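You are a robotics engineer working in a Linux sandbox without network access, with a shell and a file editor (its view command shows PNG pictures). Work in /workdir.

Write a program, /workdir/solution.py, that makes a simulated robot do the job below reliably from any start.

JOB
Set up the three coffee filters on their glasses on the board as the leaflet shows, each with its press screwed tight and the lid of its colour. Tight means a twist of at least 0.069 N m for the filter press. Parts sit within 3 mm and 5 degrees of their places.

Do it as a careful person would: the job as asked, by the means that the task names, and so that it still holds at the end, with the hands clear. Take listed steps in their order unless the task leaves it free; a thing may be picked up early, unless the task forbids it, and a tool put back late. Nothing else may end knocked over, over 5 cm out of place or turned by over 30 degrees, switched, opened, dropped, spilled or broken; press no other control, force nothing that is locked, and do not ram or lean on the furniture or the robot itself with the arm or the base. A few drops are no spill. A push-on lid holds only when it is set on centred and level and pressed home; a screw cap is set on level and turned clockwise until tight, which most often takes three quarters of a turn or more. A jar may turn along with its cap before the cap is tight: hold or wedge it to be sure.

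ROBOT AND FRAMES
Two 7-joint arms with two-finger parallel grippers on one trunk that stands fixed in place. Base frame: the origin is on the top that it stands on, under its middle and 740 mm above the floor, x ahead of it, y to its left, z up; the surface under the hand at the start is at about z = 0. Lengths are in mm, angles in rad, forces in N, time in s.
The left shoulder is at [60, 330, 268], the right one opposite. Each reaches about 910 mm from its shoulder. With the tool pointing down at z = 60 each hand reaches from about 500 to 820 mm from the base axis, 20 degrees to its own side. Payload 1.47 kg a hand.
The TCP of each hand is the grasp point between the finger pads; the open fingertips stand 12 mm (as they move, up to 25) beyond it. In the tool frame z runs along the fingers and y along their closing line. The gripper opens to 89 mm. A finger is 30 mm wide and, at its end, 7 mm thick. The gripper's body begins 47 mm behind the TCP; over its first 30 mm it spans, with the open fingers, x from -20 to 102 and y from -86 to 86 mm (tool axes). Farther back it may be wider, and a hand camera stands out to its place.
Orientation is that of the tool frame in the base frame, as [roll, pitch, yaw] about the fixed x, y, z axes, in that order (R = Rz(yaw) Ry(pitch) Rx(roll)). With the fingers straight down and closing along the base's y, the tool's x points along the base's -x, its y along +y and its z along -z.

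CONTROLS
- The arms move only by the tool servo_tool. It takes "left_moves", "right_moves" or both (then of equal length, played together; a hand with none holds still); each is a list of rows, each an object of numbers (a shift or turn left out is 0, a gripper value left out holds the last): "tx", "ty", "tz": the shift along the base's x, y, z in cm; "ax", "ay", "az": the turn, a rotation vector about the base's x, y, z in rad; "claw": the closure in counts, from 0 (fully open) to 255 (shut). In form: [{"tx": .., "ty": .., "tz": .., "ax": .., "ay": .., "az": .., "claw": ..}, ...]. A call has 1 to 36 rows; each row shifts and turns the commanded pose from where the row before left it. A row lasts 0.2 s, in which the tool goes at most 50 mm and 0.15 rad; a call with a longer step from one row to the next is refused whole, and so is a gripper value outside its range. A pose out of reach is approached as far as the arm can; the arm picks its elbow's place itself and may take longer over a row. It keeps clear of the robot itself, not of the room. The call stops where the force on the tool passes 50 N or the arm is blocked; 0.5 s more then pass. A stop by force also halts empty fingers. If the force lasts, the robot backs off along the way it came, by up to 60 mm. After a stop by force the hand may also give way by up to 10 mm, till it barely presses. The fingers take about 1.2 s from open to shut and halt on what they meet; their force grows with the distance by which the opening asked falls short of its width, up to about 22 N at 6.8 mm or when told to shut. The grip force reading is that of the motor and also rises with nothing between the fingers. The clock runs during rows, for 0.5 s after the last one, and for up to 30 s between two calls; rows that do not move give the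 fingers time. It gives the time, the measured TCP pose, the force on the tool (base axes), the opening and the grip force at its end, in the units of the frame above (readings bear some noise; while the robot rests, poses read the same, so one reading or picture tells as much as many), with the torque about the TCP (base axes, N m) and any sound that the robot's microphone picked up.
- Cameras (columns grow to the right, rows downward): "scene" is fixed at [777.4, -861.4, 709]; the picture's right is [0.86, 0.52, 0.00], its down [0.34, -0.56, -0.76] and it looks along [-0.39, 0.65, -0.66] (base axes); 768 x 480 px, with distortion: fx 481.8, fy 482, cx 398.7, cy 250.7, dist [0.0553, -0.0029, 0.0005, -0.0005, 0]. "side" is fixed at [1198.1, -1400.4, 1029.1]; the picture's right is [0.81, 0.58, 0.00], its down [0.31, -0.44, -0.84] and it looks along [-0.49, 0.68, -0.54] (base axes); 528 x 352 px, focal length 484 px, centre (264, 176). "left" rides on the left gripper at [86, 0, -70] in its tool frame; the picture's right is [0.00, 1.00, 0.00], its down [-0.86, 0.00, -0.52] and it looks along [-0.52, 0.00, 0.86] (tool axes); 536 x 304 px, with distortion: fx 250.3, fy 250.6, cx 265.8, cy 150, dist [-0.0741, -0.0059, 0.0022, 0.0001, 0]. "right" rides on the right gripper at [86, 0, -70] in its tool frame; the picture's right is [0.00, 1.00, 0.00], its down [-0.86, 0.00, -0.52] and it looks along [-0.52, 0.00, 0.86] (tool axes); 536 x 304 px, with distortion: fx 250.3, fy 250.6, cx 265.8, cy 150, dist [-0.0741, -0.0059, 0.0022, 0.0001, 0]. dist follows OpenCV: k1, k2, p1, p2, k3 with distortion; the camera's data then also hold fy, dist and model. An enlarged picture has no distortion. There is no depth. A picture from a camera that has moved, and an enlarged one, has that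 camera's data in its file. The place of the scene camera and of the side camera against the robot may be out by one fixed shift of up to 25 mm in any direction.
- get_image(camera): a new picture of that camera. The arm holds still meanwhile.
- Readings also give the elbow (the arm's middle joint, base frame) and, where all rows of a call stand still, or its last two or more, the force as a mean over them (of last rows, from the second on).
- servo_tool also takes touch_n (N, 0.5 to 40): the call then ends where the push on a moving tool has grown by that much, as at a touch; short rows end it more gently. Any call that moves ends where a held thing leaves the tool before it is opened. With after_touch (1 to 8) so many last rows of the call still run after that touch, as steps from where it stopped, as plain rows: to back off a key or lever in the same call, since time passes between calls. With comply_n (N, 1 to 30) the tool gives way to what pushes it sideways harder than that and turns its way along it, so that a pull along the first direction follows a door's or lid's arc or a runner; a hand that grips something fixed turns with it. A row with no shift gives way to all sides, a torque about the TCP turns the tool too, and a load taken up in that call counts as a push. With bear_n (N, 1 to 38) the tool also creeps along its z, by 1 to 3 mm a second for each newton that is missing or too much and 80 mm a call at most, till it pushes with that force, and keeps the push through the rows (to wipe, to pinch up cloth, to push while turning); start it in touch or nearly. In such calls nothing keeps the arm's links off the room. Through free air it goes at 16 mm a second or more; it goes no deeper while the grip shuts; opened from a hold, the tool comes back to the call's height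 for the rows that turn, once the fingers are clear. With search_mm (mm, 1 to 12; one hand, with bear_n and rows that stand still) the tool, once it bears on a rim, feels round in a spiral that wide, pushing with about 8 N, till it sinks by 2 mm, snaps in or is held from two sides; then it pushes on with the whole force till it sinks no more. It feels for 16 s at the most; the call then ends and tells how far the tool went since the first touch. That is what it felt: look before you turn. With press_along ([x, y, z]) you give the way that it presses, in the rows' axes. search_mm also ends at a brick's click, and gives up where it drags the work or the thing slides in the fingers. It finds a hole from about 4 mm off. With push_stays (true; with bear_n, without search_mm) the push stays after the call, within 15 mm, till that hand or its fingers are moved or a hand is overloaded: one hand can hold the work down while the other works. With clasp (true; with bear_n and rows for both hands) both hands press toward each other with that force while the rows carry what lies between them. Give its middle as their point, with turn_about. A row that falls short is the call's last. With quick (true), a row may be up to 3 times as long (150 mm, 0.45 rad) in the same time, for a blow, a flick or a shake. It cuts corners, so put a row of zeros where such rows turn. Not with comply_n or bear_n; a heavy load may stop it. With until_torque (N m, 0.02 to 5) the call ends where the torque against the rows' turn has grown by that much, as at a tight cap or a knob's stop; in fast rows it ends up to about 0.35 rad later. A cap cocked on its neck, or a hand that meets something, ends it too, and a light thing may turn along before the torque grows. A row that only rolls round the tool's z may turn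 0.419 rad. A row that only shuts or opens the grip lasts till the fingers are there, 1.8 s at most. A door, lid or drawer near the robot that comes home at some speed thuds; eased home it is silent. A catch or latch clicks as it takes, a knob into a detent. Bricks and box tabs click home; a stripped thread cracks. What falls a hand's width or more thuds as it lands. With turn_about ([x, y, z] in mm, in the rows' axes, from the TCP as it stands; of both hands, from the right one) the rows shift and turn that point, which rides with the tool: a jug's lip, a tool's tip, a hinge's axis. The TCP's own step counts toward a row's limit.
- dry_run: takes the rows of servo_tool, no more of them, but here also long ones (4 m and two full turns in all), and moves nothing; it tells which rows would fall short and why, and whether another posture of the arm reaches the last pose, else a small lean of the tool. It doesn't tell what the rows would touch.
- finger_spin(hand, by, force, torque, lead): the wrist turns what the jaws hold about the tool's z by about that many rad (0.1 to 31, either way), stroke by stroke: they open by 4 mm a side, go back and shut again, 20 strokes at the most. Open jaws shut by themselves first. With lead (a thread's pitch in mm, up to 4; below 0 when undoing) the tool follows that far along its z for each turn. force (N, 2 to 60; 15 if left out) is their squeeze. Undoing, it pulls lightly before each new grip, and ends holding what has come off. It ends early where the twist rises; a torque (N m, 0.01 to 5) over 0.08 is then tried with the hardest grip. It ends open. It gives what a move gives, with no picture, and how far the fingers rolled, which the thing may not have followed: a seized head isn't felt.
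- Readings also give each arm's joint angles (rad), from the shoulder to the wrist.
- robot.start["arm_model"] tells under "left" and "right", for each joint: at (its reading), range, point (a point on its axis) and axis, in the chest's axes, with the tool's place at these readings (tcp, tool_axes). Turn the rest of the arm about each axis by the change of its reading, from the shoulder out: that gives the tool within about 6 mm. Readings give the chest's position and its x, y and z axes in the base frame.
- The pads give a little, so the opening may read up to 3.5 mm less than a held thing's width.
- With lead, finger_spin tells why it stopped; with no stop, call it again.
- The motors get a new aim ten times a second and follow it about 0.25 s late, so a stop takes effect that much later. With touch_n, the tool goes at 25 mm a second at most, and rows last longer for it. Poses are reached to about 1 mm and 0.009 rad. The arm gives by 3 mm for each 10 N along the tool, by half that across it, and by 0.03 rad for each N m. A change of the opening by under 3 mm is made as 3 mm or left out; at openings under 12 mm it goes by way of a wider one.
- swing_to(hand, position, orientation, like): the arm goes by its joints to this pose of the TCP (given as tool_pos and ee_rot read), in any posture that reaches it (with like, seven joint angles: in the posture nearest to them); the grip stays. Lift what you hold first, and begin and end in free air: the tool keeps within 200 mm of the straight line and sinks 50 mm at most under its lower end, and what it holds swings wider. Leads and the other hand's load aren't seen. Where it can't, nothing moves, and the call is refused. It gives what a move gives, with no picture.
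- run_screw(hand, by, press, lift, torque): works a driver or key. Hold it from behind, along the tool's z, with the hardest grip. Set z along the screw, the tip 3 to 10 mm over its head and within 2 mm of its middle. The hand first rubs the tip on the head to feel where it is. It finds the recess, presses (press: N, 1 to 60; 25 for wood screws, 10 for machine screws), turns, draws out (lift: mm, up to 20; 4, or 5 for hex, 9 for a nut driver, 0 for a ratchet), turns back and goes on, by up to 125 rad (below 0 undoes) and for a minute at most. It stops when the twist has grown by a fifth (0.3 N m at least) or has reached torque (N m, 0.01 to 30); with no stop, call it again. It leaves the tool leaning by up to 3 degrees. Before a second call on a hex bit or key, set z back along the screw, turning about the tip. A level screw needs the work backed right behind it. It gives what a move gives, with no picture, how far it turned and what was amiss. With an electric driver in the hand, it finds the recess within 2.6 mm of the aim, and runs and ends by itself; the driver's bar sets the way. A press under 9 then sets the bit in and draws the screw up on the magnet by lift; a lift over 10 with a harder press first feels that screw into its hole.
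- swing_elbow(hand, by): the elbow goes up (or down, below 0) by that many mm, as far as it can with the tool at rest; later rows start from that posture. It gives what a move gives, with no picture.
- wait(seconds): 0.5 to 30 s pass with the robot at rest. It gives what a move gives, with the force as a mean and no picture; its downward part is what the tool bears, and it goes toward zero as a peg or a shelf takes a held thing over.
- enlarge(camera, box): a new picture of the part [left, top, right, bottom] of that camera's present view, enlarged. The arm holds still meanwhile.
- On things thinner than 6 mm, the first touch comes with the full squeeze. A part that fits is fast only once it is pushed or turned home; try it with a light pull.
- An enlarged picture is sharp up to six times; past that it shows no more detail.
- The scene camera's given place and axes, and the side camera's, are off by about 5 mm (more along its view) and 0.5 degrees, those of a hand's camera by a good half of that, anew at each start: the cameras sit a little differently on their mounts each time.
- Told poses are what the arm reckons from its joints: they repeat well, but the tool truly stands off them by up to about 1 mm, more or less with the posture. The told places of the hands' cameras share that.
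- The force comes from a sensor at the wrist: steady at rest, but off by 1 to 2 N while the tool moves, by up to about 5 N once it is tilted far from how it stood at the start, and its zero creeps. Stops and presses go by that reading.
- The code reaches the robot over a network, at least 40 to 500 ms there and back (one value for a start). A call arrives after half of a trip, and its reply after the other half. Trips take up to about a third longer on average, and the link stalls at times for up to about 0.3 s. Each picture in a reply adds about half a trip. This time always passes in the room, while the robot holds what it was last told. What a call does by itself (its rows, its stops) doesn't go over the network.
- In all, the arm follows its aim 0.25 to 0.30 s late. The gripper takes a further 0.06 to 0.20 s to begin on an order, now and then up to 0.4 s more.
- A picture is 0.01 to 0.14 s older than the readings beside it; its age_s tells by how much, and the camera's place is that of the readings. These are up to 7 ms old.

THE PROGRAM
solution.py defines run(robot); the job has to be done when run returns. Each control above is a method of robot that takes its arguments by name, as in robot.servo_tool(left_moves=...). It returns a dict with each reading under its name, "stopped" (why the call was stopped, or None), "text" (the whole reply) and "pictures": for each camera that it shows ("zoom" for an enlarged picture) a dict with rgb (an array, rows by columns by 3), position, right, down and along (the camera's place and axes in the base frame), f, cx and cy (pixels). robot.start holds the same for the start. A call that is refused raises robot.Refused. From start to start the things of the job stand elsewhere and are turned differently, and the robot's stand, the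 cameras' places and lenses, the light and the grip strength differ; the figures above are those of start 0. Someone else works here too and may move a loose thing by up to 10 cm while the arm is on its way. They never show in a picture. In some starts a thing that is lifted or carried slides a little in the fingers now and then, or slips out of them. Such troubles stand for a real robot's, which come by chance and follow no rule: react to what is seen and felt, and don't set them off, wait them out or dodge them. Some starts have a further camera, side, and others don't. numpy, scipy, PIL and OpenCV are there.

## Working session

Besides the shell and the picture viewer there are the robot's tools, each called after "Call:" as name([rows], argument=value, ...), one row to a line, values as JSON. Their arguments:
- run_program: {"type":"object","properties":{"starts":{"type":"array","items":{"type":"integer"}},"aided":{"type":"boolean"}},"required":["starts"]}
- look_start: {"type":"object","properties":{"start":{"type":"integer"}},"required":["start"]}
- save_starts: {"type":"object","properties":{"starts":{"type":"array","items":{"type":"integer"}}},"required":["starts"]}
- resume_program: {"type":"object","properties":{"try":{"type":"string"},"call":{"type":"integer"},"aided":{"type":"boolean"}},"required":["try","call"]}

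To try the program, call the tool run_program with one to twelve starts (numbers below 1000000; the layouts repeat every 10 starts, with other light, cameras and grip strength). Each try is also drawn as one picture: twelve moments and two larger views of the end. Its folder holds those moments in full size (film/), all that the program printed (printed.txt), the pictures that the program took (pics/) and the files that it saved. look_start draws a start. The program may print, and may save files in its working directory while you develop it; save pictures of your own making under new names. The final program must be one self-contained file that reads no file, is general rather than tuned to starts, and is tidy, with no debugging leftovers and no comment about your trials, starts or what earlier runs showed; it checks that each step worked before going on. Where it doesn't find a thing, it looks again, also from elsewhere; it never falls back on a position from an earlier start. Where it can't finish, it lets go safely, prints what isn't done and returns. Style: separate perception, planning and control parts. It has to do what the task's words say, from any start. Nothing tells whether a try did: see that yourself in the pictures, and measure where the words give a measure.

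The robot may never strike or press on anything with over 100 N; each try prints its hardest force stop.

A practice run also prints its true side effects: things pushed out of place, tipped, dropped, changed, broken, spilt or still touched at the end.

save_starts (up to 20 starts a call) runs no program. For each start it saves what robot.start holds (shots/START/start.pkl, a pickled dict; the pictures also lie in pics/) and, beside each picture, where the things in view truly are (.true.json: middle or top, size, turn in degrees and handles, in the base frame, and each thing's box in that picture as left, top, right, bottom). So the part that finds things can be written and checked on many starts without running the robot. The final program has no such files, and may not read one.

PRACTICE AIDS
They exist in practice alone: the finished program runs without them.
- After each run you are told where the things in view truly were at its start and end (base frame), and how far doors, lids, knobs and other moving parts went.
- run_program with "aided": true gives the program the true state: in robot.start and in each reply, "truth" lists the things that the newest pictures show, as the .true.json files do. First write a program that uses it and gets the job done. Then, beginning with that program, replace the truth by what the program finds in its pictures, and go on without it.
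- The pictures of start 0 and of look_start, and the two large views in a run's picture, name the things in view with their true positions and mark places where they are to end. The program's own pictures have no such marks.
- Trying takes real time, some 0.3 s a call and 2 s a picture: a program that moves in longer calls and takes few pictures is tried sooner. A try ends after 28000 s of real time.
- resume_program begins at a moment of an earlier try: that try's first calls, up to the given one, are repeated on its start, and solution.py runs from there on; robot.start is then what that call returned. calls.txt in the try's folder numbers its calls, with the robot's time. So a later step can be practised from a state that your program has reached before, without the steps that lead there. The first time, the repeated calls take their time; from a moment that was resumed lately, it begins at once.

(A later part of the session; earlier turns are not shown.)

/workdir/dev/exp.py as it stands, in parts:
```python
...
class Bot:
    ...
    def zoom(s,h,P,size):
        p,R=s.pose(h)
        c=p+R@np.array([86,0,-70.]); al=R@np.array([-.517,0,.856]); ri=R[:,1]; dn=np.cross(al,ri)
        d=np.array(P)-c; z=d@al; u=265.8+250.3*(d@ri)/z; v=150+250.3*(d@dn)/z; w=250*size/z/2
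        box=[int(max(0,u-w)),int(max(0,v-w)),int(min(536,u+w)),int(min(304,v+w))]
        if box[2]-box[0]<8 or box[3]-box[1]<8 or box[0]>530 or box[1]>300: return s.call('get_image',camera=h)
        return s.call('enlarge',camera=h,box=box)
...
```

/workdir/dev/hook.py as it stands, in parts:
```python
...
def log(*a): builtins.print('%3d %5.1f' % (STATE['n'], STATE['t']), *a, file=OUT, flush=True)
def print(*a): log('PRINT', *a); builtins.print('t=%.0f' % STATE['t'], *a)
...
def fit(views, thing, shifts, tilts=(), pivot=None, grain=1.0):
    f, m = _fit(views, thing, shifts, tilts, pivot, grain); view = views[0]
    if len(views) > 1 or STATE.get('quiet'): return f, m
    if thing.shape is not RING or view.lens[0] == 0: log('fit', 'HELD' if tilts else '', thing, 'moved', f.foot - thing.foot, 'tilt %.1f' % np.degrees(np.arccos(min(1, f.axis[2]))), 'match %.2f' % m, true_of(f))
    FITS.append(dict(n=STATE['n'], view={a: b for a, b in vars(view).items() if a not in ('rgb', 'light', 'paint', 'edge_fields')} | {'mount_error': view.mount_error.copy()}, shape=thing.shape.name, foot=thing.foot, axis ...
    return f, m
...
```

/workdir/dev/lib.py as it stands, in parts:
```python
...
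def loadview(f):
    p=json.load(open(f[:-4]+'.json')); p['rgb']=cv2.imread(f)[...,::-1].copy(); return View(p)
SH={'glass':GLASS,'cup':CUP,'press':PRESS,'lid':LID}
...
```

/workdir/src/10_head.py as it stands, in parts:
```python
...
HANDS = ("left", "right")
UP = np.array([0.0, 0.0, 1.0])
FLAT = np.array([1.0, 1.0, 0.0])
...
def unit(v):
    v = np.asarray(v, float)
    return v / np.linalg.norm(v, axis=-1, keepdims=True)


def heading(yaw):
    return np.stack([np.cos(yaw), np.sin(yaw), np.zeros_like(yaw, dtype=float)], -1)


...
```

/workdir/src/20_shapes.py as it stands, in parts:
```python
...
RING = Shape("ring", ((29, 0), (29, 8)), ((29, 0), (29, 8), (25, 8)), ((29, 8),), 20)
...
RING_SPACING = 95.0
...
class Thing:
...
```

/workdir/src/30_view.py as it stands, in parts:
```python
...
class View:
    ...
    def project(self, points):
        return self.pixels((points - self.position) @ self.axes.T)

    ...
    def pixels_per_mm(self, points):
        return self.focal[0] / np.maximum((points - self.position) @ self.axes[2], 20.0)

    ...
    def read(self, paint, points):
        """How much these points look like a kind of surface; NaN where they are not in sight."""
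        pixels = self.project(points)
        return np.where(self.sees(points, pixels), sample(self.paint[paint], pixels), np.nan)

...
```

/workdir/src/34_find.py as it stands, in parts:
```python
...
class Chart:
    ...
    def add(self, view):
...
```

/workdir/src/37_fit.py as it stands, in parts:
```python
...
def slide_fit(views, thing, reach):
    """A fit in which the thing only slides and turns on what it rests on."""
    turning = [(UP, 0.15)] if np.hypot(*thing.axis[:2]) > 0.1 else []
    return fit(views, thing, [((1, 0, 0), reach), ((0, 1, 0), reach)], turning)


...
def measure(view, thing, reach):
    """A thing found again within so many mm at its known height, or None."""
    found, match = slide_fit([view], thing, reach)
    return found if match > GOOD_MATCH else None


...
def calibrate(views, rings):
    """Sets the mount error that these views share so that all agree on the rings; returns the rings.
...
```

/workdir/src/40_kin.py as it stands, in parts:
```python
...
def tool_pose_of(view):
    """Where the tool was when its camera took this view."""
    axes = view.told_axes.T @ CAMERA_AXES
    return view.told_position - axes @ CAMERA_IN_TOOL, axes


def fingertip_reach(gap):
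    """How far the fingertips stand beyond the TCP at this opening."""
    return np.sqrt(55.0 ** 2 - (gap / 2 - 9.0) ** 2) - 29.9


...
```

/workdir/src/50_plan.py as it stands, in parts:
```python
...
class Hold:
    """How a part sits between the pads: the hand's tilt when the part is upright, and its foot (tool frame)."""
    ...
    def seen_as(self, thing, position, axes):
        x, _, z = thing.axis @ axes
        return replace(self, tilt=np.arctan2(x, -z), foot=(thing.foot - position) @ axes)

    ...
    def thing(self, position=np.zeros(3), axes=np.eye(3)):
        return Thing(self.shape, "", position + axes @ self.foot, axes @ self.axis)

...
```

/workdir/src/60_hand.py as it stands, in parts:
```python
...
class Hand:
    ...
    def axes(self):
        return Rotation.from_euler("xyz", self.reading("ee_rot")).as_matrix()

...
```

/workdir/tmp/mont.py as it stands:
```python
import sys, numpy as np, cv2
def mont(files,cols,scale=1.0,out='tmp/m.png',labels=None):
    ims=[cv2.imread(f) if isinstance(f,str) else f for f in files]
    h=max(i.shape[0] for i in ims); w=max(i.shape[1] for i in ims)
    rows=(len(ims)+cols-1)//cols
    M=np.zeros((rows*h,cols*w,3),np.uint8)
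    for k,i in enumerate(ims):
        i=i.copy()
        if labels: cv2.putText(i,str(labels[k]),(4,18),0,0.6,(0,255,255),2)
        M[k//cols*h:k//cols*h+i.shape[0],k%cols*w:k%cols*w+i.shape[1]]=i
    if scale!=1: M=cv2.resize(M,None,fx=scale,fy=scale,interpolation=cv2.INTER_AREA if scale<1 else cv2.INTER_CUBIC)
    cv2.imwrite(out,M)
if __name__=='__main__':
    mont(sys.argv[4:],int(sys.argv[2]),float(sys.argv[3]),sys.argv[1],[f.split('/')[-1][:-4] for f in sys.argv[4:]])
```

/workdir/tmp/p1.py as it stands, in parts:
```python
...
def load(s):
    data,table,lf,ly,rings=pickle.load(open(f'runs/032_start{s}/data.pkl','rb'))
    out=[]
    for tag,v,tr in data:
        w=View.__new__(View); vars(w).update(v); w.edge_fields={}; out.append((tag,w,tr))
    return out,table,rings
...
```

```bash
cd /workdir && cat dev/showfit.py; ls runs/026_start1/pics | wc -l; ls runs/026_start1/pics | tail -4; du -sh runs; df -h /workdir | tail -1
```

```text
exec(open('dev/lib.py').read())
d=sys.argv[1]; L,F=pickle.load(open(d+'/log.pkl','rb')); SH['ring']=RING
pics={}
for f in glob.glob(d+'/pics/*.json'):
    if f.endswith('true.json'): continue
    p=json.load(open(f)); pics[f[:-5]+'.png']=p
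def view_of(x):
    v=x['view']
    f=min(pics,key=lambda f:np.abs(np.array(pics[f]['position'])-v['told_position']).sum()+abs(pics[f]['f']-v['focal'][0])+abs(pics[f]['cx']-v['centre'][0])+abs(pics[f]['cy']-v['centre'][1])+0.001*abs(int(os.path.basename(f)[:3])-x['n']))
    w=loadview(f); vars(w).update(v); return w
if __name__=='__main__':
  ims=[]
  for n in map(int,sys.argv[2:]):
    for x in F:
        if x['n']!=n: continue
        v=view_of(x); im=v.rgb[...,::-1].copy(); th=Thing(SH[x['shape']],'',*x['found']); P,_=edges(v,th)
        for p,s in zip(v.project(P),v.sees(P)): cv2.circle(im,tuple(np.round(p*8).astype(int)),8,(255,0,255) if s else (90,90,90),-1,cv2.LINE_AA,3)
        cv2.putText(im,'%d %s %.2f'%(n,x['shape'],x['match']),(5,15),0,.5,(0,255,255),1); ims.append(cv2.resize(im,(536,306)))
  c=min(3,len(ims)); ims+=[ims[0]*0]*(-len(ims)%c)
  cv2.imwrite('tmp/fit.png',np.vstack([np.hstack(ims[i:i+c]) for i in range(0,len(ims),c)]))
216
534_zoom.json
534_zoom.png
541_zoom.json
541_zoom.png
1.1G	runs
/dev/vda        252G  2.6G   79G   4% /
```

```bash
cd /workdir && cat > tmp/h1.py <<'EOF'
exec(open('dev/lib.py').read())
out=[]
for d in sorted(glob.glob('runs/02[56]_*'))[int(sys.argv[1])::2]:
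    L,F=pickle.load(open(d+'/log.pkl','rb')); pics={f[:-5]+'.png':json.load(open(f)) for f in glob.glob(d+'/pics/*zoom.json')}
    def view_of(x):
        v=x['view']
        f=min(pics,key=lambda f:np.abs(np.array(pics[f]['position'])-v['told_position']).sum()+abs(pics[f]['f']-v['focal'][0])+abs(pics[f]['cx']-v['centre'][0])+abs(pics[f]['cy']-v['centre'][1])+0.001*abs(int(os.path.basename(f)[:3])-x['n']))
        w=loadview(f); vars(w).update({a:b for a,b in v.items() if a!='edge_fields'}); return w
    ref=None; seen=set()
    for i,x in enumerate(F):
        if not len(x['tilts']) or x['n'] in seen: continue
        seen.add(x['n']); v=view_of(x); pos,axes=tool_pose_of(v); sh=SH[x['shape']]
        tt=[t for t in x['truth'] if t['name'].endswith(sh.name)]
        if not tt: continue
        t=min(tt,key=lambda t:np.linalg.norm(t['centre']-pos)); true=(np.array(t['centre'])-pos)@axes
        if F[i-1]['n']==x['n'] and not len(F[i-1]['tilts']):
            f=Thing(sh,'',*x['found']); ref=(Hold(sh,sh.width,0,np.zeros(3)).seen_as(f,pos,axes),true,x['match']); continue
        if ref is None or ref[0].shape is not sh: continue
        h=ref[0]; X,Y,Z=axes.T; th=h.thing(pos,axes); pads=pos+(fingertip_reach(h.width)-sh.grip_depth)*Z
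        across=unit(np.cross(Y,th.middle-v.position))
        f0,m0=fit([v],th,[(across,0),(Y,1)]); f1,m1=fit([v],th,[(X,2),(Y,1),(Z,2)]); f2,m2=fit([v],th,[(X,2),(Y,1),(Z,2)],[(Y,0.05)],pads)
        dl=lambda f:((f.middle-th.middle)@axes)[[0,2]].round(1)
        print(d[5:],x['n'],sh.name,'true',(true-ref[1])[[0,2]].round(1),t['tilt'],'ref %.2f | %.2f'%(ref[2],m0),dl(f0),'| %+.2f'%(m1-m0),dl(f1),'| %+.2f'%(m2-m1),dl(f2),'%.1f'%np.degrees(h.seen_as(f2,pos,axes).tilt-h.tilt),flush=True)
EOF
(python3 tmp/h1.py 0 > tmp/h_0.txt 2>&1 &  python3 tmp/h1.py 1 > tmp/h_1.txt 2>&1; wait); cat tmp/h_?.txt | wc -l; cat tmp/h_?.txt | python3 -c "
import sys,re
for l in sys.stdin:
    g=[float(x) for x in re.findall(r'\| ([+-]\d\.\d+)',l)]; t=[float(x) for x in re.search(r'true \[(.*?)\]',l).group(1).split()]
    if max(g)>=0.02 or max(map(abs,t))>1.6: print(l.strip())
" | cut -c1-150 | sort -k3,3
```

```text
127
025_start4 150 cup true [-1.4  0.2] 0 ref 0.72 | 0.71 [0. 0.] | +0.00 [-0.   0.1] | +0.02 [-0.  -0.1] 0.5
025_start5 145 cup true [1.9 0.1] 0 ref 0.71 | 0.73 [0. 0.] | +0.00 [-0.1  0.1] | +0.00 [-0.  0.] 0.3
026_start1 144 cup true [-0.4 -1.8] 1 ref 0.71 | 0.60 [-0.5 -0.5] | +0.01 [-1.1  0.3] | +0.09 [-0.3 -1.4] 1.2
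026_start1 196 cup true [-0. 20.] 1 ref 0.79 | 0.17 [1.2 1.2] | +0.01 [0.8 3.4] | +0.05 [0.4 2.8] -4.7
026_start20 142 cup true [-2.1  0.5] 0 ref 0.72 | 0.66 [0.1 0.1] | +0.00 [-0.1  0.2] | +0.00 [-0.1  0.2] 0.1
026_start20 165 cup true [-2.2  0.3] 0 ref 0.74 | 0.69 [0. 0.] | +0.00 [0.1 0. ] | +0.00 [0. 0.] 0.1
026_start22 164 cup true [-1.8 -0.7] 0 ref 0.75 | 0.67 [ 0. -0.] | -0.00 [-0.1  0.1] | +0.00 [-0.1  0.1] -0.2
026_start22 189 cup true [-1.6 -0.8] 0 ref 0.73 | 0.67 [-0.1 -0.1] | +0.00 [-0.3  0.2] | +0.05 [-0.1 -0.1] 0.6
026_start6 149 cup true [ 0.5 -0.3] 0 ref 0.54 | 0.43 [-0. -0.] | +0.12 [-4.6  3.5] | +0.11 [-4.  2.] 2.1
026_start7 170 cup true [-0.3 -0. ] 0 ref 0.73 | 0.66 [0. 0.] | +0.02 [-0.5  0.4] | -0.00 [-0.5  0.4] 0.2
026_start7 196 cup true [-1.  -2.9] 2 ref 0.69 | 0.47 [-0.4 -0.4] | +0.10 [ 0.7 -3.3] | +0.09 [ 0.2 -2.9] -2.4
026_start9 149 cup true [-2.5  0.5] 0 ref 0.66 | 0.72 [0. 0.] | +0.00 [-0.4  0.4] | +0.00 [-0.3  0.3] 0.2
025_start1 71 glass true [ 1.5 -0.8] 2 ref 0.55 | 0.35 [-0.2 -0.2] | +0.04 [-2.1 -1.4] | +0.06 [ 0.9 -2.6] -1.8
025_start4 117 glass true [-2.6  0. ] 0 ref 0.55 | 0.52 [-0. -0.] | +0.00 [ 0.1 -0.1] | +0.00 [ 0.  -0.1] -0.1
025_start4 124 glass true [-2.5 -0.6] 1 ref 0.55 | 0.51 [-0.1 -0.1] | +0.00 [-0.1 -0.1] | +0.00 [-0.1 -0.1] 0.5
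025_start5 122 glass true [-0.1  0.4] 1 ref 0.45 | 0.41 [0. 0.] | +0.03 [-1.5  2.6] | +0.06 [-1.3  2.5] -1.0
025_start5 98 glass true [2.1 1. ] 0 ref 0.45 | 0.44 [-0. -0.] | +0.03 [-1.3  2.6] | +0.07 [-1.   2.7] -0.8
026_start6 126 glass true [ 0.5 -0.3] 0 ref 0.48 | 0.40 [-0.1 -0.1] | +0.04 [-0.8  1.2] | +0.02 [-1.4  2. ] -1.1
026_start7 111 glass true [-1.3 -1.3] 2 ref 0.54 | 0.42 [-2.4 -2. ] | +0.01 [-2.1 -2.3] | +0.03 [-1.3 -2.5] 1.1
026_start7 144 glass true [0.2 0.6] 1 ref 0.54 | 0.52 [0. 0.] | +0.00 [0.1 0. ] | +0.02 [0.3 0. ] -0.4
025_start5 513 lid true [ 0.  -0.2] 0 ref 0.82 | 0.80 [-0. -0.] | +0.03 [-0.9  1.4] | +0.00 [-1.1  1.7] -0.4
026_start20 418 lid true [1.4 2.5] 0 ref 0.81 | 0.68 [1.  0.8] | +0.08 [0.3 2.1] | +0.00 [0.3 2.1] -0.3
026_start20 467 lid true [-1.3  5.1] 0 ref 0.83 | 0.66 [0.8 0.7] | +0.13 [-1.3  4.4] | +0.00 [-1.5  4.8] -0.4
026_start22 483 lid true [-1.2  0.6] 0 ref 0.80 | 0.76 [0. 0.] | +0.02 [-0.4  0.6] | +0.00 [-0.3  0.4] 0.4
026_start24 504 lid true [0.  0.7] 5 ref 0.80 | 0.63 [0. 0.] | +0.01 [ 0.3 -0.4] | +0.02 [-0.2  0.1] -6.9
026_start6 503 lid true [-0.3  0.9] 0 ref 0.77 | 0.66 [0. 0.] | -0.00 [ 0.2 -0.7] | +0.04 [-0.1 -0.4] -3.0
026_start6 551 lid true [2.2 1.2] 0 ref 0.78 | 0.71 [-0.1 -0.1] | +0.00 [-0.3  0.2] | +0.00 [-0.3 -0.1] -4.7
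025_start4 525 press true [ 0.  -0.6] 0 ref 0.57 | 0.40 [-1.4 -0.9] | +0.03 [-2.   0.4] | +0.13 [-2.4  1.7] -3.0
025_start5 224 press true [-0.3 -0.6] 0 ref 0.00 | 0.50 [ 0. -0.] | +0.04 [-2.   2.9] | +0.09 [0.7 0.2] 1.9
026_start1 220 press true [ 0.6 -0.3] 0 ref 0.56 | 0.57 [-0.1 -0.1] | +0.08 [ 1.1 -2. ] | +0.01 [ 1.1 -2. ] 0.4
026_start20 279 press true [-2.   0.4] 0 ref 0.56 | 0.54 [ 0. -0.] | +0.00 [ 0.1 -0.1] | +0.00 [ 0.2 -0.4] -0.2
026_start24 245 press true [0.4 0.5] 0 ref 0.60 | 0.49 [0.1 0.1] | +0.02 [ 0.6 -1.1] | +0.01 [ 0.4 -0.7] -0.6
026_start24 395 press true [-0.7 -0.3] 0 ref 0.70 | 0.53 [-0. -0.] | -0.00 [ 0.1 -0.1] | +0.08 [0.8 0.5] 2.3
026_start6 293 press true [-0.9  0.5] 0 ref 0.57 | 0.47 [-0.1 -0.1] | +0.02 [ 0.6 -1.1] | -0.01 [-0.4  0.3] -1.1
026_start6 432 press true [0.6 0.4] 0 ref 0.54 | 0.48 [0.1 0.1] | +0.04 [ 0.9 -1.5] | +0.00 [ 0.7 -1.2] -0.3
```

```bash
cd /workdir && python3 - <<'EOF'
s=open('tmp/h1.py').read()
s=s.replace("f=Thing(sh,'',*x['found']); ref=(Hold(sh,sh.width,0,np.zeros(3)).seen_as(f,pos,axes),true,x['match'])","f=Thing(sh,'',*F[i-1]['found']); ref=(Hold(sh,sh.width,0,np.zeros(3)).seen_as(f,pos,axes),true,F[i-1]['match'])")
i=s.index("        across=")
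s=s[:i]+'''        f0,m0=fit([v],th,[(UP,24),(Y,1)]); f2,m2=fit([v],f0,[(X,4),(Y,1),(Z,4)],[(Y,0.1)],pads)
        dl=lambda f:((f.foot-th.foot)@axes)[[0,2]].round(1)
        print(d[5:],x['n'],sh.name,'true',(true-ref[1])[[0,2]].round(1),t['tilt'],'ref %.2f | %.2f'%(ref[2],m0),dl(f0),'| %+.2f'%(m2-m0),dl(f2),'%.1f'%np.degrees(h.seen_as(f2,pos,axes).tilt-h.tilt),flush=True)
'''
open('tmp/h2.py','w').write(s)
EOF
(python3 tmp/h2.py 0 > tmp/h_0.txt 2>&1 &  python3 tmp/h2.py 1 > tmp/h_1.txt 2>&1; wait); cat tmp/h_?.txt | wc -l; cat tmp/h_?.txt | python3 -c "
import sys,re
for l in sys.stdin:
    g=[float(x) for x in re.findall(r'\| ([+-]\d\.\d+)',l)]; t=[float(x) for x in re.findall(r'\[(.*?)\]',l)[1].split()]
    if max(g)>=0.07 or max(map(abs,t))>1.0: print(l.strip())
" | cut -c1-150 | sort -k3,3
```

```text
127
025_start1 166 cup true [-1.   0.2] 0 ref 0.67 | 0.66 [-0.  -0.1] | +0.09 [-0.1 -0.5] 0.7
025_start2 144 cup true [-0.2 -0.9] 0 ref 0.59 | 0.71 [ 0.9 -1.6] | +0.01 [ 0.5 -1.7] 0.8
025_start2 171 cup true [-0.8 -0.7] 0 ref 0.58 | 0.63 [-11.5  12.6] | +0.06 [-10.9  13.2] -1.1
025_start2 196 cup true [-0.7 -0.1] 0 ref 0.64 | 0.65 [-0.  -0.2] | +0.07 [-0.2 -0.4] 0.8
025_start4 177 cup true [ 0.3 -0.2] 0 ref 0.72 | 0.70 [ 0.4 -0.4] | +0.09 [ 0.5 -0.8] 0.4
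025_start4 203 cup true [-0.4 -0.8] 0 ref 0.66 | 0.63 [0.  0.1] | +0.11 [-0.9  0.2] 1.0
025_start5 145 cup true [1.9 0.1] 0 ref 0.49 | 0.66 [-0.8  3.1] | +0.08 [-1.4  2.9] 1.1
025_start5 170 cup true [-0.1 -0.5] 0 ref 0.62 | 0.61 [-0.  -0.1] | +0.08 [-0.3 -0.3] 0.8
026_start1 144 cup true [-0.4 -1.8] 1 ref 0.64 | 0.49 [-0.2 -0.7] | +0.20 [-2.1 -0.3] 1.7
026_start1 196 cup true [-0. 20.] 1 ref 0.69 | 0.74 [ 0.1 20.3] | +0.01 [-0.2 20.4] 0.2
026_start20 165 cup true [-2.2  0.3] 0 ref 0.65 | 0.61 [0.  0.1] | +0.08 [-1.   0.3] 0.9
026_start22 164 cup true [-1.8 -0.7] 0 ref 0.65 | 0.61 [-0.2  0.4] | +0.07 [-0.8  0.2] 0.7
026_start22 189 cup true [-1.6 -0.8] 0 ref 0.64 | 0.57 [-0.   0.1] | +0.14 [-0.9 -0.3] 1.3
026_start22 216 cup true [0.9 0.3] 0 ref 0.57 | 0.54 [-0.   0.3] | +0.19 [-2.5  1.5] 0.9
026_start24 142 cup true [ 0.3 -0.3] 0 ref 0.59 | 0.65 [ 0.2 -0.9] | +0.08 [ 0.4 -1.4] 0.7
026_start24 218 cup true [-0.1  0.2] 0 ref 0.58 | 0.59 [-0.  -0.4] | +0.11 [-0.3 -0.7] 1.0
026_start6 149 cup true [ 0.5 -0.3] 0 ref 0.52 | 0.34 [-0.  -0.1] | +0.32 [-6.4  4.1] 1.1
026_start6 174 cup true [-1.2 -0.5] 0 ref 0.53 | 0.40 [-0.   0.1] | +0.30 [-3.8  2.1] 1.1
026_start6 181 cup true [-1.5 -0.3] 0 ref 0.53 | 0.42 [0.  0.1] | +0.29 [-3.8  2.1] 1.1
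026_start6 188 cup true [-1.1 -0.4] 0 ref 0.53 | 0.40 [0.  0.1] | +0.29 [-3.8  2.1] 1.1
026_start6 237 cup true [ 0.5 -0.3] 0 ref 0.52 | 0.57 [-0.2  0.7] | +0.10 [-1.9  1. ] 1.1
026_start6 261 cup true [-0.1 -0.1] 0 ref 0.48 | 0.48 [-0.1  0.4] | +0.26 [-2.7  1.3] 1.3
026_start6 268 cup true [0.3 0.1] 0 ref 0.48 | 0.48 [-0.1  0.4] | +0.25 [-2.7  1.2] 1.3
026_start7 170 cup true [-0.3 -0. ] 0 ref 0.47 | 0.35 [0.  0.1] | +0.34 [-4.7  3.4] 1.0
026_start7 196 cup true [-1.  -2.9] 2 ref 0.47 | 0.60 [ 0.1 -0.5] | +0.07 [-0.   0.3] -1.5
026_start7 222 cup true [-0.8 -0. ] 0 ref 0.45 | 0.32 [ 0.  -0.1] | +0.39 [-4.8  3.2] 0.9
026_start8 140 cup true [-0.7 -0.2] 0 ref 0.54 | 0.49 [-0.   0.1] | +0.15 [-2.7  1.7] 0.8
026_start8 164 cup true [0.2 0.2] 0 ref 0.58 | 0.49 [0.  0.3] | +0.12 [-3.   1.9] 0.9
025_start1 71 glass true [ 1.5 -0.8] 2 ref 0.48 | 0.38 [ 0.5 -2. ] | +0.06 [ 1.4 -1.1] -2.1
025_start5 122 glass true [-0.1  0.4] 1 ref 0.34 | 0.33 [-0.   1.7] | +0.18 [-3.6  4.1] -0.2
025_start5 73 glass true [-1.5  0. ] 0 ref 0.38 | 0.38 [-1.6  2.7] | +0.14 [-5.   4.4] 0.6
025_start5 98 glass true [2.1 1. ] 0 ref 0.34 | 0.49 [0.  3.4] | +0.06 [-1.3  4.2] 0.2
026_start1 121 glass true [1.5 0.5] 0 ref 0.39 | 0.46 [-0.   0.6] | +0.09 [-1.   1.9] -0.4
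026_start1 73 glass true [-0.6  0.6] 0 ref 0.39 | 0.45 [-0.4  1.3] | +0.05 [-0.9  2. ] -0.3
026_start1 97 glass true [0.1 0.4] 0 ref 0.41 | 0.50 [-0.   0.4] | +0.08 [-0.8  1.4] -0.4
026_start20 70 glass true [-1.1 -0.1] 0 ref 0.52 | 0.41 [-0.   0.3] | +0.07 [-0.6  1. ] -0.4
026_start22 114 glass true [ 0.7 -0.1] 0 ref 0.40 | 0.46 [-0.5  1.8] | +0.03 [-1.2  2.3] 0.2
026_start22 73 glass true [0.8 0.3] 0 ref 0.39 | 0.48 [-0.4  1.6] | +0.04 [-1.1  2.1] 0.0
026_start6 103 glass true [ 0.8 -0.4] 0 ref 0.34 | 0.46 [0.  1.4] | +0.05 [-1.3  2.2] 0.1
026_start6 126 glass true [ 0.5 -0.3] 0 ref 0.42 | 0.30 [0.  0.2] | +0.16 [-3.2  3.7] -0.5
026_start6 73 glass true [ 0.9 -0.1] 0 ref 0.31 | 0.36 [-0.   1.3] | +0.07 [-1.5  2.4] -0.2
026_start6 80 glass true [0.  0.1] 0 ref 0.31 | 0.38 [0.  1.3] | +0.06 [-1.4  2.3] 0.0
026_start7 111 glass true [-1.3 -1.3] 2 ref 0.37 | 0.25 [ 0.  -2.6] | +0.19 [-5.8  0.9] 3.0
026_start7 137 glass true [-0.9  1.5] 0 ref 0.35 | 0.32 [-0.   0.4] | +0.21 [-3.5  4. ] -0.3
026_start7 144 glass true [0.2 0.6] 1 ref 0.35 | 0.32 [-0.   0.3] | +0.22 [-2.6  4. ] -0.8
026_start7 85 glass true [-0.6  0.7] 0 ref 0.35 | 0.40 [-0.   3.2] | +0.13 [-1.5  4.4] -0.0
026_start8 117 glass true [-0.   0.1] 0 ref 0.36 | 0.42 [-0.   1.4] | +0.11 [-1.   2.5] -0.4
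026_start8 69 glass true [-0.2  0.1] 0 ref 0.38 | 0.43 [-0.   1.6] | +0.06 [-0.6  2.3] -0.4
026_start8 93 glass true [-0.3  0.3] 0 ref 0.35 | 0.45 [0.  1.6] | +0.08 [-1.4  2.5] 0.1
026_start9 123 glass true [ 1.2 -0.5] 0 ref 0.40 | 0.47 [-0.  -0.4] | +0.11 [ 1.8 -1.3] -0.4
026_start9 97 glass true [0.  0.6] 0 ref 0.45 | 0.44 [ 0.  -0.1] | +0.08 [ 1.9 -1. ] -0.6
026_start20 418 lid true [1.4 2.5] 0 ref 0.77 | 0.75 [-0.   2.8] | +0.01 [-0.2  2.7] 0.6
026_start20 467 lid true [-1.3  5.1] 0 ref 0.81 | 0.79 [-1.2  4.4] | +0.00 [-1.2  4.6] -0.4
026_start22 457 lid true [1.  0.6] 0 ref 0.69 | 0.64 [-0.   0.8] | +0.10 [-1.2  1.9] 1.2
026_start22 483 lid true [-1.2  0.6] 0 ref 0.71 | 0.71 [0. 0.] | +0.07 [-1.6  1.9] 2.2
026_start22 507 lid true [-0.3  1. ] 0 ref 0.81 | 0.79 [-1.7  2.9] | +0.04 [-2.5  3.8] -0.5
026_start6 503 lid true [-0.3  0.9] 0 ref 0.72 | 0.62 [-0.  -0.1] | +0.07 [-0.   1.8] -3.2
026_start6 528 lid true [0.7 0.6] 0 ref 0.71 | 0.63 [0.  0.3] | +0.09 [-1.1  2.6] -1.1
026_start6 551 lid true [2.2 1.2] 0 ref 0.70 | 0.61 [ 0.  -0.2] | +0.11 [-0.1  2.3] -4.1
026_start6 558 lid true [0.9 0.8] 7 ref 0.70 | 0.55 [-0.1 -0.8] | +0.13 [-1.5  2.2] -1.5
025_start2 221 press true [-0.4 -0.2] 0 ref 0.53 | 0.50 [ 0.  -1.1] | +0.07 [-1.2  0.9] 0.7
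025_start2 592 press true [ 0.2 -0.2] 0 ref 0.61 | 0.62 [-0.7  1.2] | +0.00 [-0.8  1.3] 0.0
025_start4 343 press true [ 0.8 -0.3] 0 ref 0.52 | 0.54 [-0.3  1.3] | +0.06 [-1.9  3.6] -0.5
025_start4 525 press true [ 0.  -0.6] 0 ref 0.58 | 0.42 [-0.1 -0.2] | +0.14 [-1.6  2.6] 0.2
025_start5 224 press true [-0.3 -0.6] 0 ref 0.00 | 0.50 [-0.1  0.2] | +0.07 [-3.7  5.5] -1.1
025_start5 386 press true [-0.6 -0.2] 0 ref 0.58 | 0.62 [ 7.  -5.4] | +0.01 [11.1 -8.3] 0.2
026_start1 220 press true [ 0.6 -0.3] 0 ref 0.53 | 0.54 [-0.2 -0.6] | +0.12 [-1.5  1.7] -0.1
026_start1 294 press true [-0.5 -0.2] 0 ref 0.49 | 0.49 [0.  0.9] | +0.08 [-1.5  3.8] -0.4
026_start1 364 press true [-1.  0.] 0 ref 0.51 | 0.58 [0.  1.7] | +0.02 [-1.  3.] 0.4
026_start22 313 press true [ 0.4 -0.3] 0 ref 0.48 | 0.50 [-0.   0.2] | +0.10 [-1.7  3.2] 0.6
026_start24 395 press true [-0.7 -0.3] 0 ref 0.61 | 0.47 [-0.9  0.7] | +0.14 [ 0.9 -0.9] 3.0
026_start6 293 press true [-0.9  0.5] 0 ref 0.43 | 0.49 [-0.5  2. ] | -0.03 [-2.9  6.1] -1.6
026_start6 362 press true [ 0.6 -0.4] 1 ref 0.49 | 0.34 [-0. -0.] | +0.19 [-2.2  4. ] 0.4
026_start6 432 press true [0.6 0.4] 0 ref 0.45 | 0.43 [0.1 0.2] | +0.10 [-2.9  3.7] -0.5
026_start7 246 press true [-0.5 -0. ] 1 ref 0.40 | 0.47 [0. 1.] | +0.09 [-1.4  3.4] 0.6
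026_start7 349 press true [-0.8  0. ] 0 ref 0.50 | 0.52 [-0.   1.9] | +0.06 [-0.9  3.4] 0.4
```

```bash
cd /workdir && grep -H " calib \[" runs/02[56]*/out.txt runs/03[2-4]*/out.txt | python3 -c "
import sys,re,numpy as np
for l in sys.stdin:
    g=[np.array(x.replace(',',' ').split(),float) for x in re.findall(r'\[([-\d\. ,]+)\]',l)]
    if len(g)>=5: print(l[5:17],g[0],g[1],'spacing %.1f %.1f'%(np.linalg.norm(g[2]-g[3]),np.linalg.norm(g[4]-g[3])), ((g[2]+g[3]+g[4])/3-g[5][:2]).round(1) if len(g)>5 else '')
"
```

```text
025_start1/o [ 4.3 -1.8 -0.5] [0.07 0.23 0.05] spacing 94.5 94.2 [ 0.2 -1.2]
025_start1/o [ 1.7  0.3 -7.7] [ 0.03 -0.01  0.05] spacing 95.0 94.9 [ 0.7 -0.9]
025_start2/o [ 2.9  1.7 -5.6] [ 0.1  -0.09 -0.02] spacing 94.6 94.6 [0.3 0.1]
025_start2/o [ 0.8  3.5 -1.1] [-0.36  0.31  0.16] spacing 95.2 95.3 [ 1.2 -0.2]
025_start4/o [ 3.  -2.4 -1.6] [-0.22  0.1   0.02] spacing 94.7 94.7 [0.7 1.1]
025_start4/o [-1.2 -1.9 -0.3] [-0.01 -0.1  -0.14] spacing 95.6 95.3 [0.9 2.5]
025_start5/o [ 1.2  2.3 -4. ] [-0.04 -0.45 -0.02] spacing 95.3 95.3 [-0.2 -0.2]
025_start5/o [-0.8  3.9  3.4] [ 0.37 -0.4   0.05] spacing 94.0 94.0 [-0.7 -1.3]
026_start1/o [ 4.1 -2.2 -1.2] [0.17 0.18 0.01] spacing 94.7 94.5 [ 0.3 -1.1]
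026_start1/o [ 1.9 -0.4 -6.8] [0.16 0.04 0.05] spacing 94.8 94.8 [ 0.7 -1.1]
026_start20/ [2.9 0.7 4.2] [-0.01 -0.43  0.08] spacing 92.6 93.1 [1.1 1.4]
026_start20/ [0.6 0.1 0.4] [ 0.04 -0.34 -0.04] spacing 95.0 94.7 [-0.2  1.7]
026_start22/ [-1.3  1.1 -1.5] [ 0.31 -0.24  0.04] spacing 94.5 94.4 [0.8 1.3]
026_start22/ [-1.   0.6 -0.6] [ 0.11  0.12 -0.09] spacing 94.5 94.7 [1.5 0.7]
026_start24/ [ 0.6 -1.7  5.2] [-0.04 -0.01 -0.05] spacing 95.4 95.5 [0.3 0. ]
026_start24/ [-2.7 -0.5 -0.5] [-0.26 -0.14 -0.21] spacing 95.1 95.5 [ 0.2 -0.4]
026_start6/o [ 1.9 -2.9  2.9] [ 0.14 -0.12 -0.1 ] spacing 94.5 94.6 [0.4 0.2]
026_start6/o [-0.9 -0.8  0.9] [-0.13  0.11 -0.13] spacing 95.0 95.0 [-0.   1.4]
026_start7/o [-2.8  1.9  3. ] [ 0.12 -0.48  0.04] spacing 93.9 94.2 [-0.   0.5]
026_start7/o [-2.9  0.1  5.2] [ 0.31 -0.46  0.07] spacing 95.6 95.4 [-0.2  0.8]
026_start8/o [-1.1 -1.5 -3.2] [-0.14 -0.45  0.01] spacing 94.7 94.6 [0.4 0.1]
026_start8/o [-1.4 -0.8  3.4] [0.09 0.02 0.05] spacing 94.2 94.2 [-0.6  0.1]
026_start9/o [ 1.  -2.2 -3.4] [ 0.31 -0.33 -0.19] spacing 94.3 93.9 [ 0.3 -0.3]
026_start9/o [-1.1  0.5 -7.3] [-0.13 -0.33  0.12] spacing 95.7 95.6 [ 1.2 -0.7]
032_start20/ [3.7 1.7 0.3] [-0.26 -0.26  0.09] spacing 94.0 94.0 [1.  1.4]
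032_start20/ [ 0.2 -0.3  0.6] [ 0.11 -0.44  0.07] spacing 94.8 94.8 [-0.2  1.7]
032_start6/o [ 2.2 -3.   2. ] [ 0.18 -0.03 -0.09] spacing 94.9 94.9 [0.5 0.2]
032_start6/o [-1.5 -0.8  3. ] [-0.09 -0.01  0.05] spacing 94.3 94.3 [0.1 1.6]
032_start9/o [-1.   1.3 -4.2] [-0.33 -0.87 -0.32] spacing 94.7 93.7 [ 1.6 -0.9]
032_start9/o [-0.4  0.1 -7.1] [-0.07 -0.17 -0.05] spacing 95.8 95.6 [ 1.  -0.6]
033_start20/ [ 3.3  1.2 -0. ] [-0.12 -0.34  0.05] spacing 94.1 94.2 [1.1 1.4]
033_start20/ [ 0.2 -0.4 -0.4] [ 0.14 -0.43 -0.12] spacing 95.2 95.2 [-0.3  1.6]
033_start6/o [ 2.6 -2.6  1.1] [ 0.09  0.03 -0.1 ] spacing 95.4 95.1 [0.4 0.1]
033_start6/o [-1.5 -1.6  3.6] [ 0.07  0.02 -0.12] spacing 94.1 94.2 [0.2 1.5]
034_start20/ [3.3 0.9 0.5] [-0.06 -0.31 -0.09] spacing 94.0 93.9 [1.1 1.4]
034_start20/ [-0.1 -0.1  0.3] [ 0.1  -0.51 -0.04] spacing 95.0 94.8 [-0.2  1.7]
034_start6/o [ 2.  -2.8  1.5] [ 0.12 -0.09 -0.15] spacing 95.0 95.2 [0.5 0.2]
034_start6/o [-1.9 -0.4  1.8] [-0.18 -0.08  0.04] spacing 94.8 94.8 [0.1 1.6]
```

```bash
cd /workdir && cat > tmp/c1.py <<'EOF'
exec(open('dev/lib.py').read())
def calibrate2(views, rings, along=5.0, zfree=1.0):
    error = views[0].mount_error
    prior = np.array([3.0, 3.0, along, 0.005, 0.005, 0.005])
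    for reach in (12, 3):
        sightings = [(view, i, view.project(found.top)) for view in views for i, ring in enumerate(rings)
                     if (found := measure(view, ring, reach))]
        def feet(u): return np.append(u[6:8], RING.seat + zfree*u[9]) + RING_SPACING * np.outer((-1, 0, 1), heading(u[8]))
        def misses(unknowns):
            error[:] = unknowns[:6] * prior
            tops = feet(unknowns) + RING.height * UP
            off = [(view.project(tops[i]) - pixel) / view.pixels_per_mm(tops[i]) for view, i, pixel in sightings]
            return np.concatenate([*off, 0.25 * unknowns[:6], 0.25*unknowns[9:]])
        start = np.concatenate([error / prior, rings[1].foot[:2], [np.arctan2(*(rings[2].foot - rings[0].foot)[1::-1]), 0]])
        solution = least_squares(misses, start, loss="soft_l1", f_scale=0.7).x
        r=misses(solution)
        rings = [replace(ring, foot=f) for ring, f in zip(rings, feet(solution))]
    return rings, r[:-7].std()
SH['ring']=RING
for d in sorted(glob.glob('runs/02[56]_*'))[int(sys.argv[1])::2]:
    L,F=pickle.load(open(d+'/log.pkl','rb')); pics={f[:-5]+'.png':json.load(open(f)) for f in glob.glob(d+'/pics/*.json') if not f.endswith('true.json')}
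    def file_of(x):
        v=x['view']
        return min(pics,key=lambda f:np.abs(np.array(pics[f]['position'])-v['told_position']).sum()+abs(pics[f]['f']-v['focal'][0])+abs(pics[f]['cx']-v['centre'][0])+abs(pics[f]['cy']-v['centre'][1])+0.001*abs(int(os.path.basename(f)[:3])-x['n']))
    def view_of(x,e):
        w=loadview(file_of(x)); vars(w).update({a:b for a,b in x['view'].items() if a!='edge_fields'}); w.mount_error=e; return w
    groups={}
    for x in F:
        if x['shape']=='ring' and x['view']['lens'][0]!=0: groups.setdefault(x['n'],[]).append(x)
    for side in HANDS:
        G=[g for g in groups.values() if len(g)>=24 and side in file_of(g[0])]
        if not G: continue
        g=G[-1]; e=np.zeros(6); uniq={tuple(x['view']['told_position']):x for x in g}; views=[view_of(x,e) for x in uniq.values()]
        rings=[Thing(RING,'gold',x['foot']) for x in g[:3]]
        tests=[F[i-1] for i,x in enumerate(F) if len(x['tilts']) and F[i-1]['n']==x['n'] and not len(F[i-1]['tilts']) and L[x['n']-1][0]==side and x['shape'] in('cup','lid','glass')]
        if not tests: continue
        def rate():
            R=[]
            for x in tests:
                v=view_of(x,e); th=Thing(SH[x['shape']],'',*x['found']); f,m=slide_fit([v],th,3); los=unit(f.middle-v.position); f2,m2=fit([v],f,[(los,8),((1,0,0),0),((0,1,0),0)])
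                t=min((t for t in x['truth'] if t['name'].endswith(x['shape'])),key=lambda t:np.linalg.norm(t['centre']-f.middle)); ax=tool_pose_of(v)[1]
                R.append([m,m2,(f2.foot-f.foot)@los,*((f.middle-t['centre'])*FLAT@ax)[:2]])
            return np.mean(R,0)
        o=''
        e[:]=0; calibrate(views,rings); o+=' old %.1f %s'%(e[2],rate())
        for z in (0.01,1.0):
            e[:]=0; r,res=calibrate2(views,rings,5.0,z); o+=' | %.1f z%.1f r%.2f %s'%(e[2],r[0].foot[2]-20,res,rate())
        print(d[5:],side[0],len(tests),o,flush=True)
EOF
(python3 tmp/c1.py 0 > tmp/h_0.txt 2>&1 &  python3 tmp/c1.py 1 > tmp/h_1.txt 2>&1; wait); cat tmp/h_?.txt | sort | cut -c1-220
```

```text
  arrmean = um.true_divide(arrmean, div, out=arrmean,
  ret = _var(a, axis=axis, dtype=dtype, out=out, ddof=ddof,
  ret = ret.dtype.type(ret / rcount)
numpy/_core/_methods.py:180: RuntimeWarning: invalid value encountered in divide
numpy/_core/_methods.py:214: RuntimeWarning: invalid value encountered in scalar divide
numpy/_core/_methods.py:222: RuntimeWarning: Degrees of freedom <= 0 for slice
025_start1 r 5  old -14.6 [ 0.38  0.48 -4.32 -2.69 -0.68] | -7.5 z-0.0 r0.17 [ 0.57  0.61  0.44 -1.61  0.16] | -7.4 z-0.2 r0.14 [ 0.57  0.61  0.59 -1.4   0.16]
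025_start2 l 3  old -12.1 [ 0.63  0.79 -4.3   1.13  0.3 ] | -5.8 z-0.0 r0.20 [ 0.77  0.78  0.53 -0.32  0.4 ] | -5.7 z-0.2 r0.18 [ 0.77  0.78  0.7  -0.31  0.42]
025_start2 r 6  old 0.1 [ 0.56  0.61  0.69 -0.49  0.93] | -0.4 z0.0 r0.21 [ 0.56  0.62  0.21 -0.44  0.86] | -1.0 z0.7 r0.17 [ 0.55  0.61 -0.6  -0.99  0.91]
025_start4 l 5  old -2.2 [ 0.73  0.77 -0.19 -0.26 -0.35] | -2.1 z-0.0 r0.25 [ 0.74  0.77  0.05 -0.19 -0.3 ] | -1.9 z-0.2 r0.24 [ 0.75  0.77  0.16 -0.2  -0.28]
025_start4 r 4  old 1.0 [ 0.55  0.58  0.84 -1.11 -0.82] | 0.7 z0.0 r0.14 [ 0.56  0.58  0.59 -1.17 -0.85] | 0.5 z0.2 r0.15 [ 0.57  0.58  0.3  -1.34 -0.74]
025_start5 l 5  old -2.2 [ 0.67  0.72  2.16 -0.03  0.  ] | -3.4 z-0.0 r0.20 [ 0.73  0.73  0.26 -0.55 -0.06] | -3.2 z-0.1 r0.22 [ 0.73  0.73  0.33 -0.52 -0.01]
025_start5 r 4  old 1.6 [ 0.45  0.55  2.61 -0.59  1.08] | -0.7 z-0.0 r0.38 [0.48 0.53 1.64 2.33 0.92] | 0.4 z-1.5 r0.32 [0.44 0.55 2.77 1.93 0.48]
026_start1 l 1  old -1.2 [ 0.77  0.8   1.43 -0.26  1.69] | -2.2 z0.0 r0.29 [ 0.79  0.79  0.12 -0.1   1.76] | -2.5 z0.3 r0.29 [ 0.8   0.8   0.77 -0.16  1.78]
026_start1 r 8  old -5.5 [ 0.53  0.62  2.25 -0.3   0.2 ] | -7.4 z-0.0 r0.24 [ 0.61  0.63  0.48 -0.84 -0.06] | -6.6 z-0.8 r0.18 [ 0.57  0.63  1.57 -0.56 -0.21]
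026_start20 r 9  old 0.7 [ 0.62  0.67  1.29 -0.33  0.4 ] | 0.4 z0.0 r0.26 [ 0.64  0.67  0.86 -0.46  0.27] | -0.4 z0.8 r0.17 [ 0.66  0.67 -0.16 -1.1   0.24]
026_start22 l 3  old -2.5 [ 0.77  0.79  1.06 -0.79 -1.39] | -2.4 z-0.0 r0.20 [ 0.76  0.8   1.19 -0.55 -1.47] | -2.2 z-0.3 r0.20 [ 0.75  0.8   1.5  -0.59 -1.48]
026_start22 r 6  old 1.6 [0.45 0.54 2.02 0.32 0.87] | -1.9 z0.0 r0.28 [ 0.57  0.6   0.4  -0.02  0.5 ] | -2.5 z0.8 r0.25 [ 0.57  0.6  -0.4  -0.53  0.46]
026_start24 l 6  old 0.0 [ 0.49  0.66 -5.41 -1.16 -0.21] | 0.0 z0.0 rnan [ 0.49  0.66 -5.41 -1.16 -0.21] | 0.0 z0.0 rnan [ 0.49  0.66 -5.41 -1.16 -0.21]
026_start24 r 3  old -0.5 [ 0.45  0.48  0.87 -0.2   0.53] | 0.3 z-0.0 r0.19 [ 0.41  0.49  1.61 -0.13  0.53] | 0.4 z-0.1 r0.18 [ 0.4   0.49  1.76 -0.15  0.52]
026_start6 l 10  old 0.0 [ 0.56  0.63 -2.03 -2.   -2.18] | 1.9 z0.0 r0.30 [ 0.58  0.62  0.94  1.32 -0.33] | 0.5 z1.5 r0.16 [ 0.62  0.63 -0.55 -0.24 -0.31]
026_start7 l 6  old 5.6 [ 0.37  0.42  2.55 -0.18 -0.73] | 0.5 z-0.0 r0.16 [ 0.53  0.6   1.44 -0.32 -0.49] | 4.4 z-4.4 r0.44 [0.36 0.47 4.25 2.45 0.6 ]
026_start8 l 6  old -7.0 [ 0.42  0.57 -2.59 -2.84  0.05] | -4.2 z-0.0 r0.67 [0.49 0.56 1.19 0.63 0.07] | -3.9 z-0.4 r0.67 [0.46 0.54 2.27 0.8  0.1 ]
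026_start9 r 6  old -11.0 [ 0.41  0.56 -4.52 -0.43  0.48] | -5.4 z-0.0 r0.22 [ 0.58  0.59  0.31 -0.7   0.2 ] | -5.3 z-0.1 r0.23 [ 0.58  0.59  0.43 -0.65  0.19]
```

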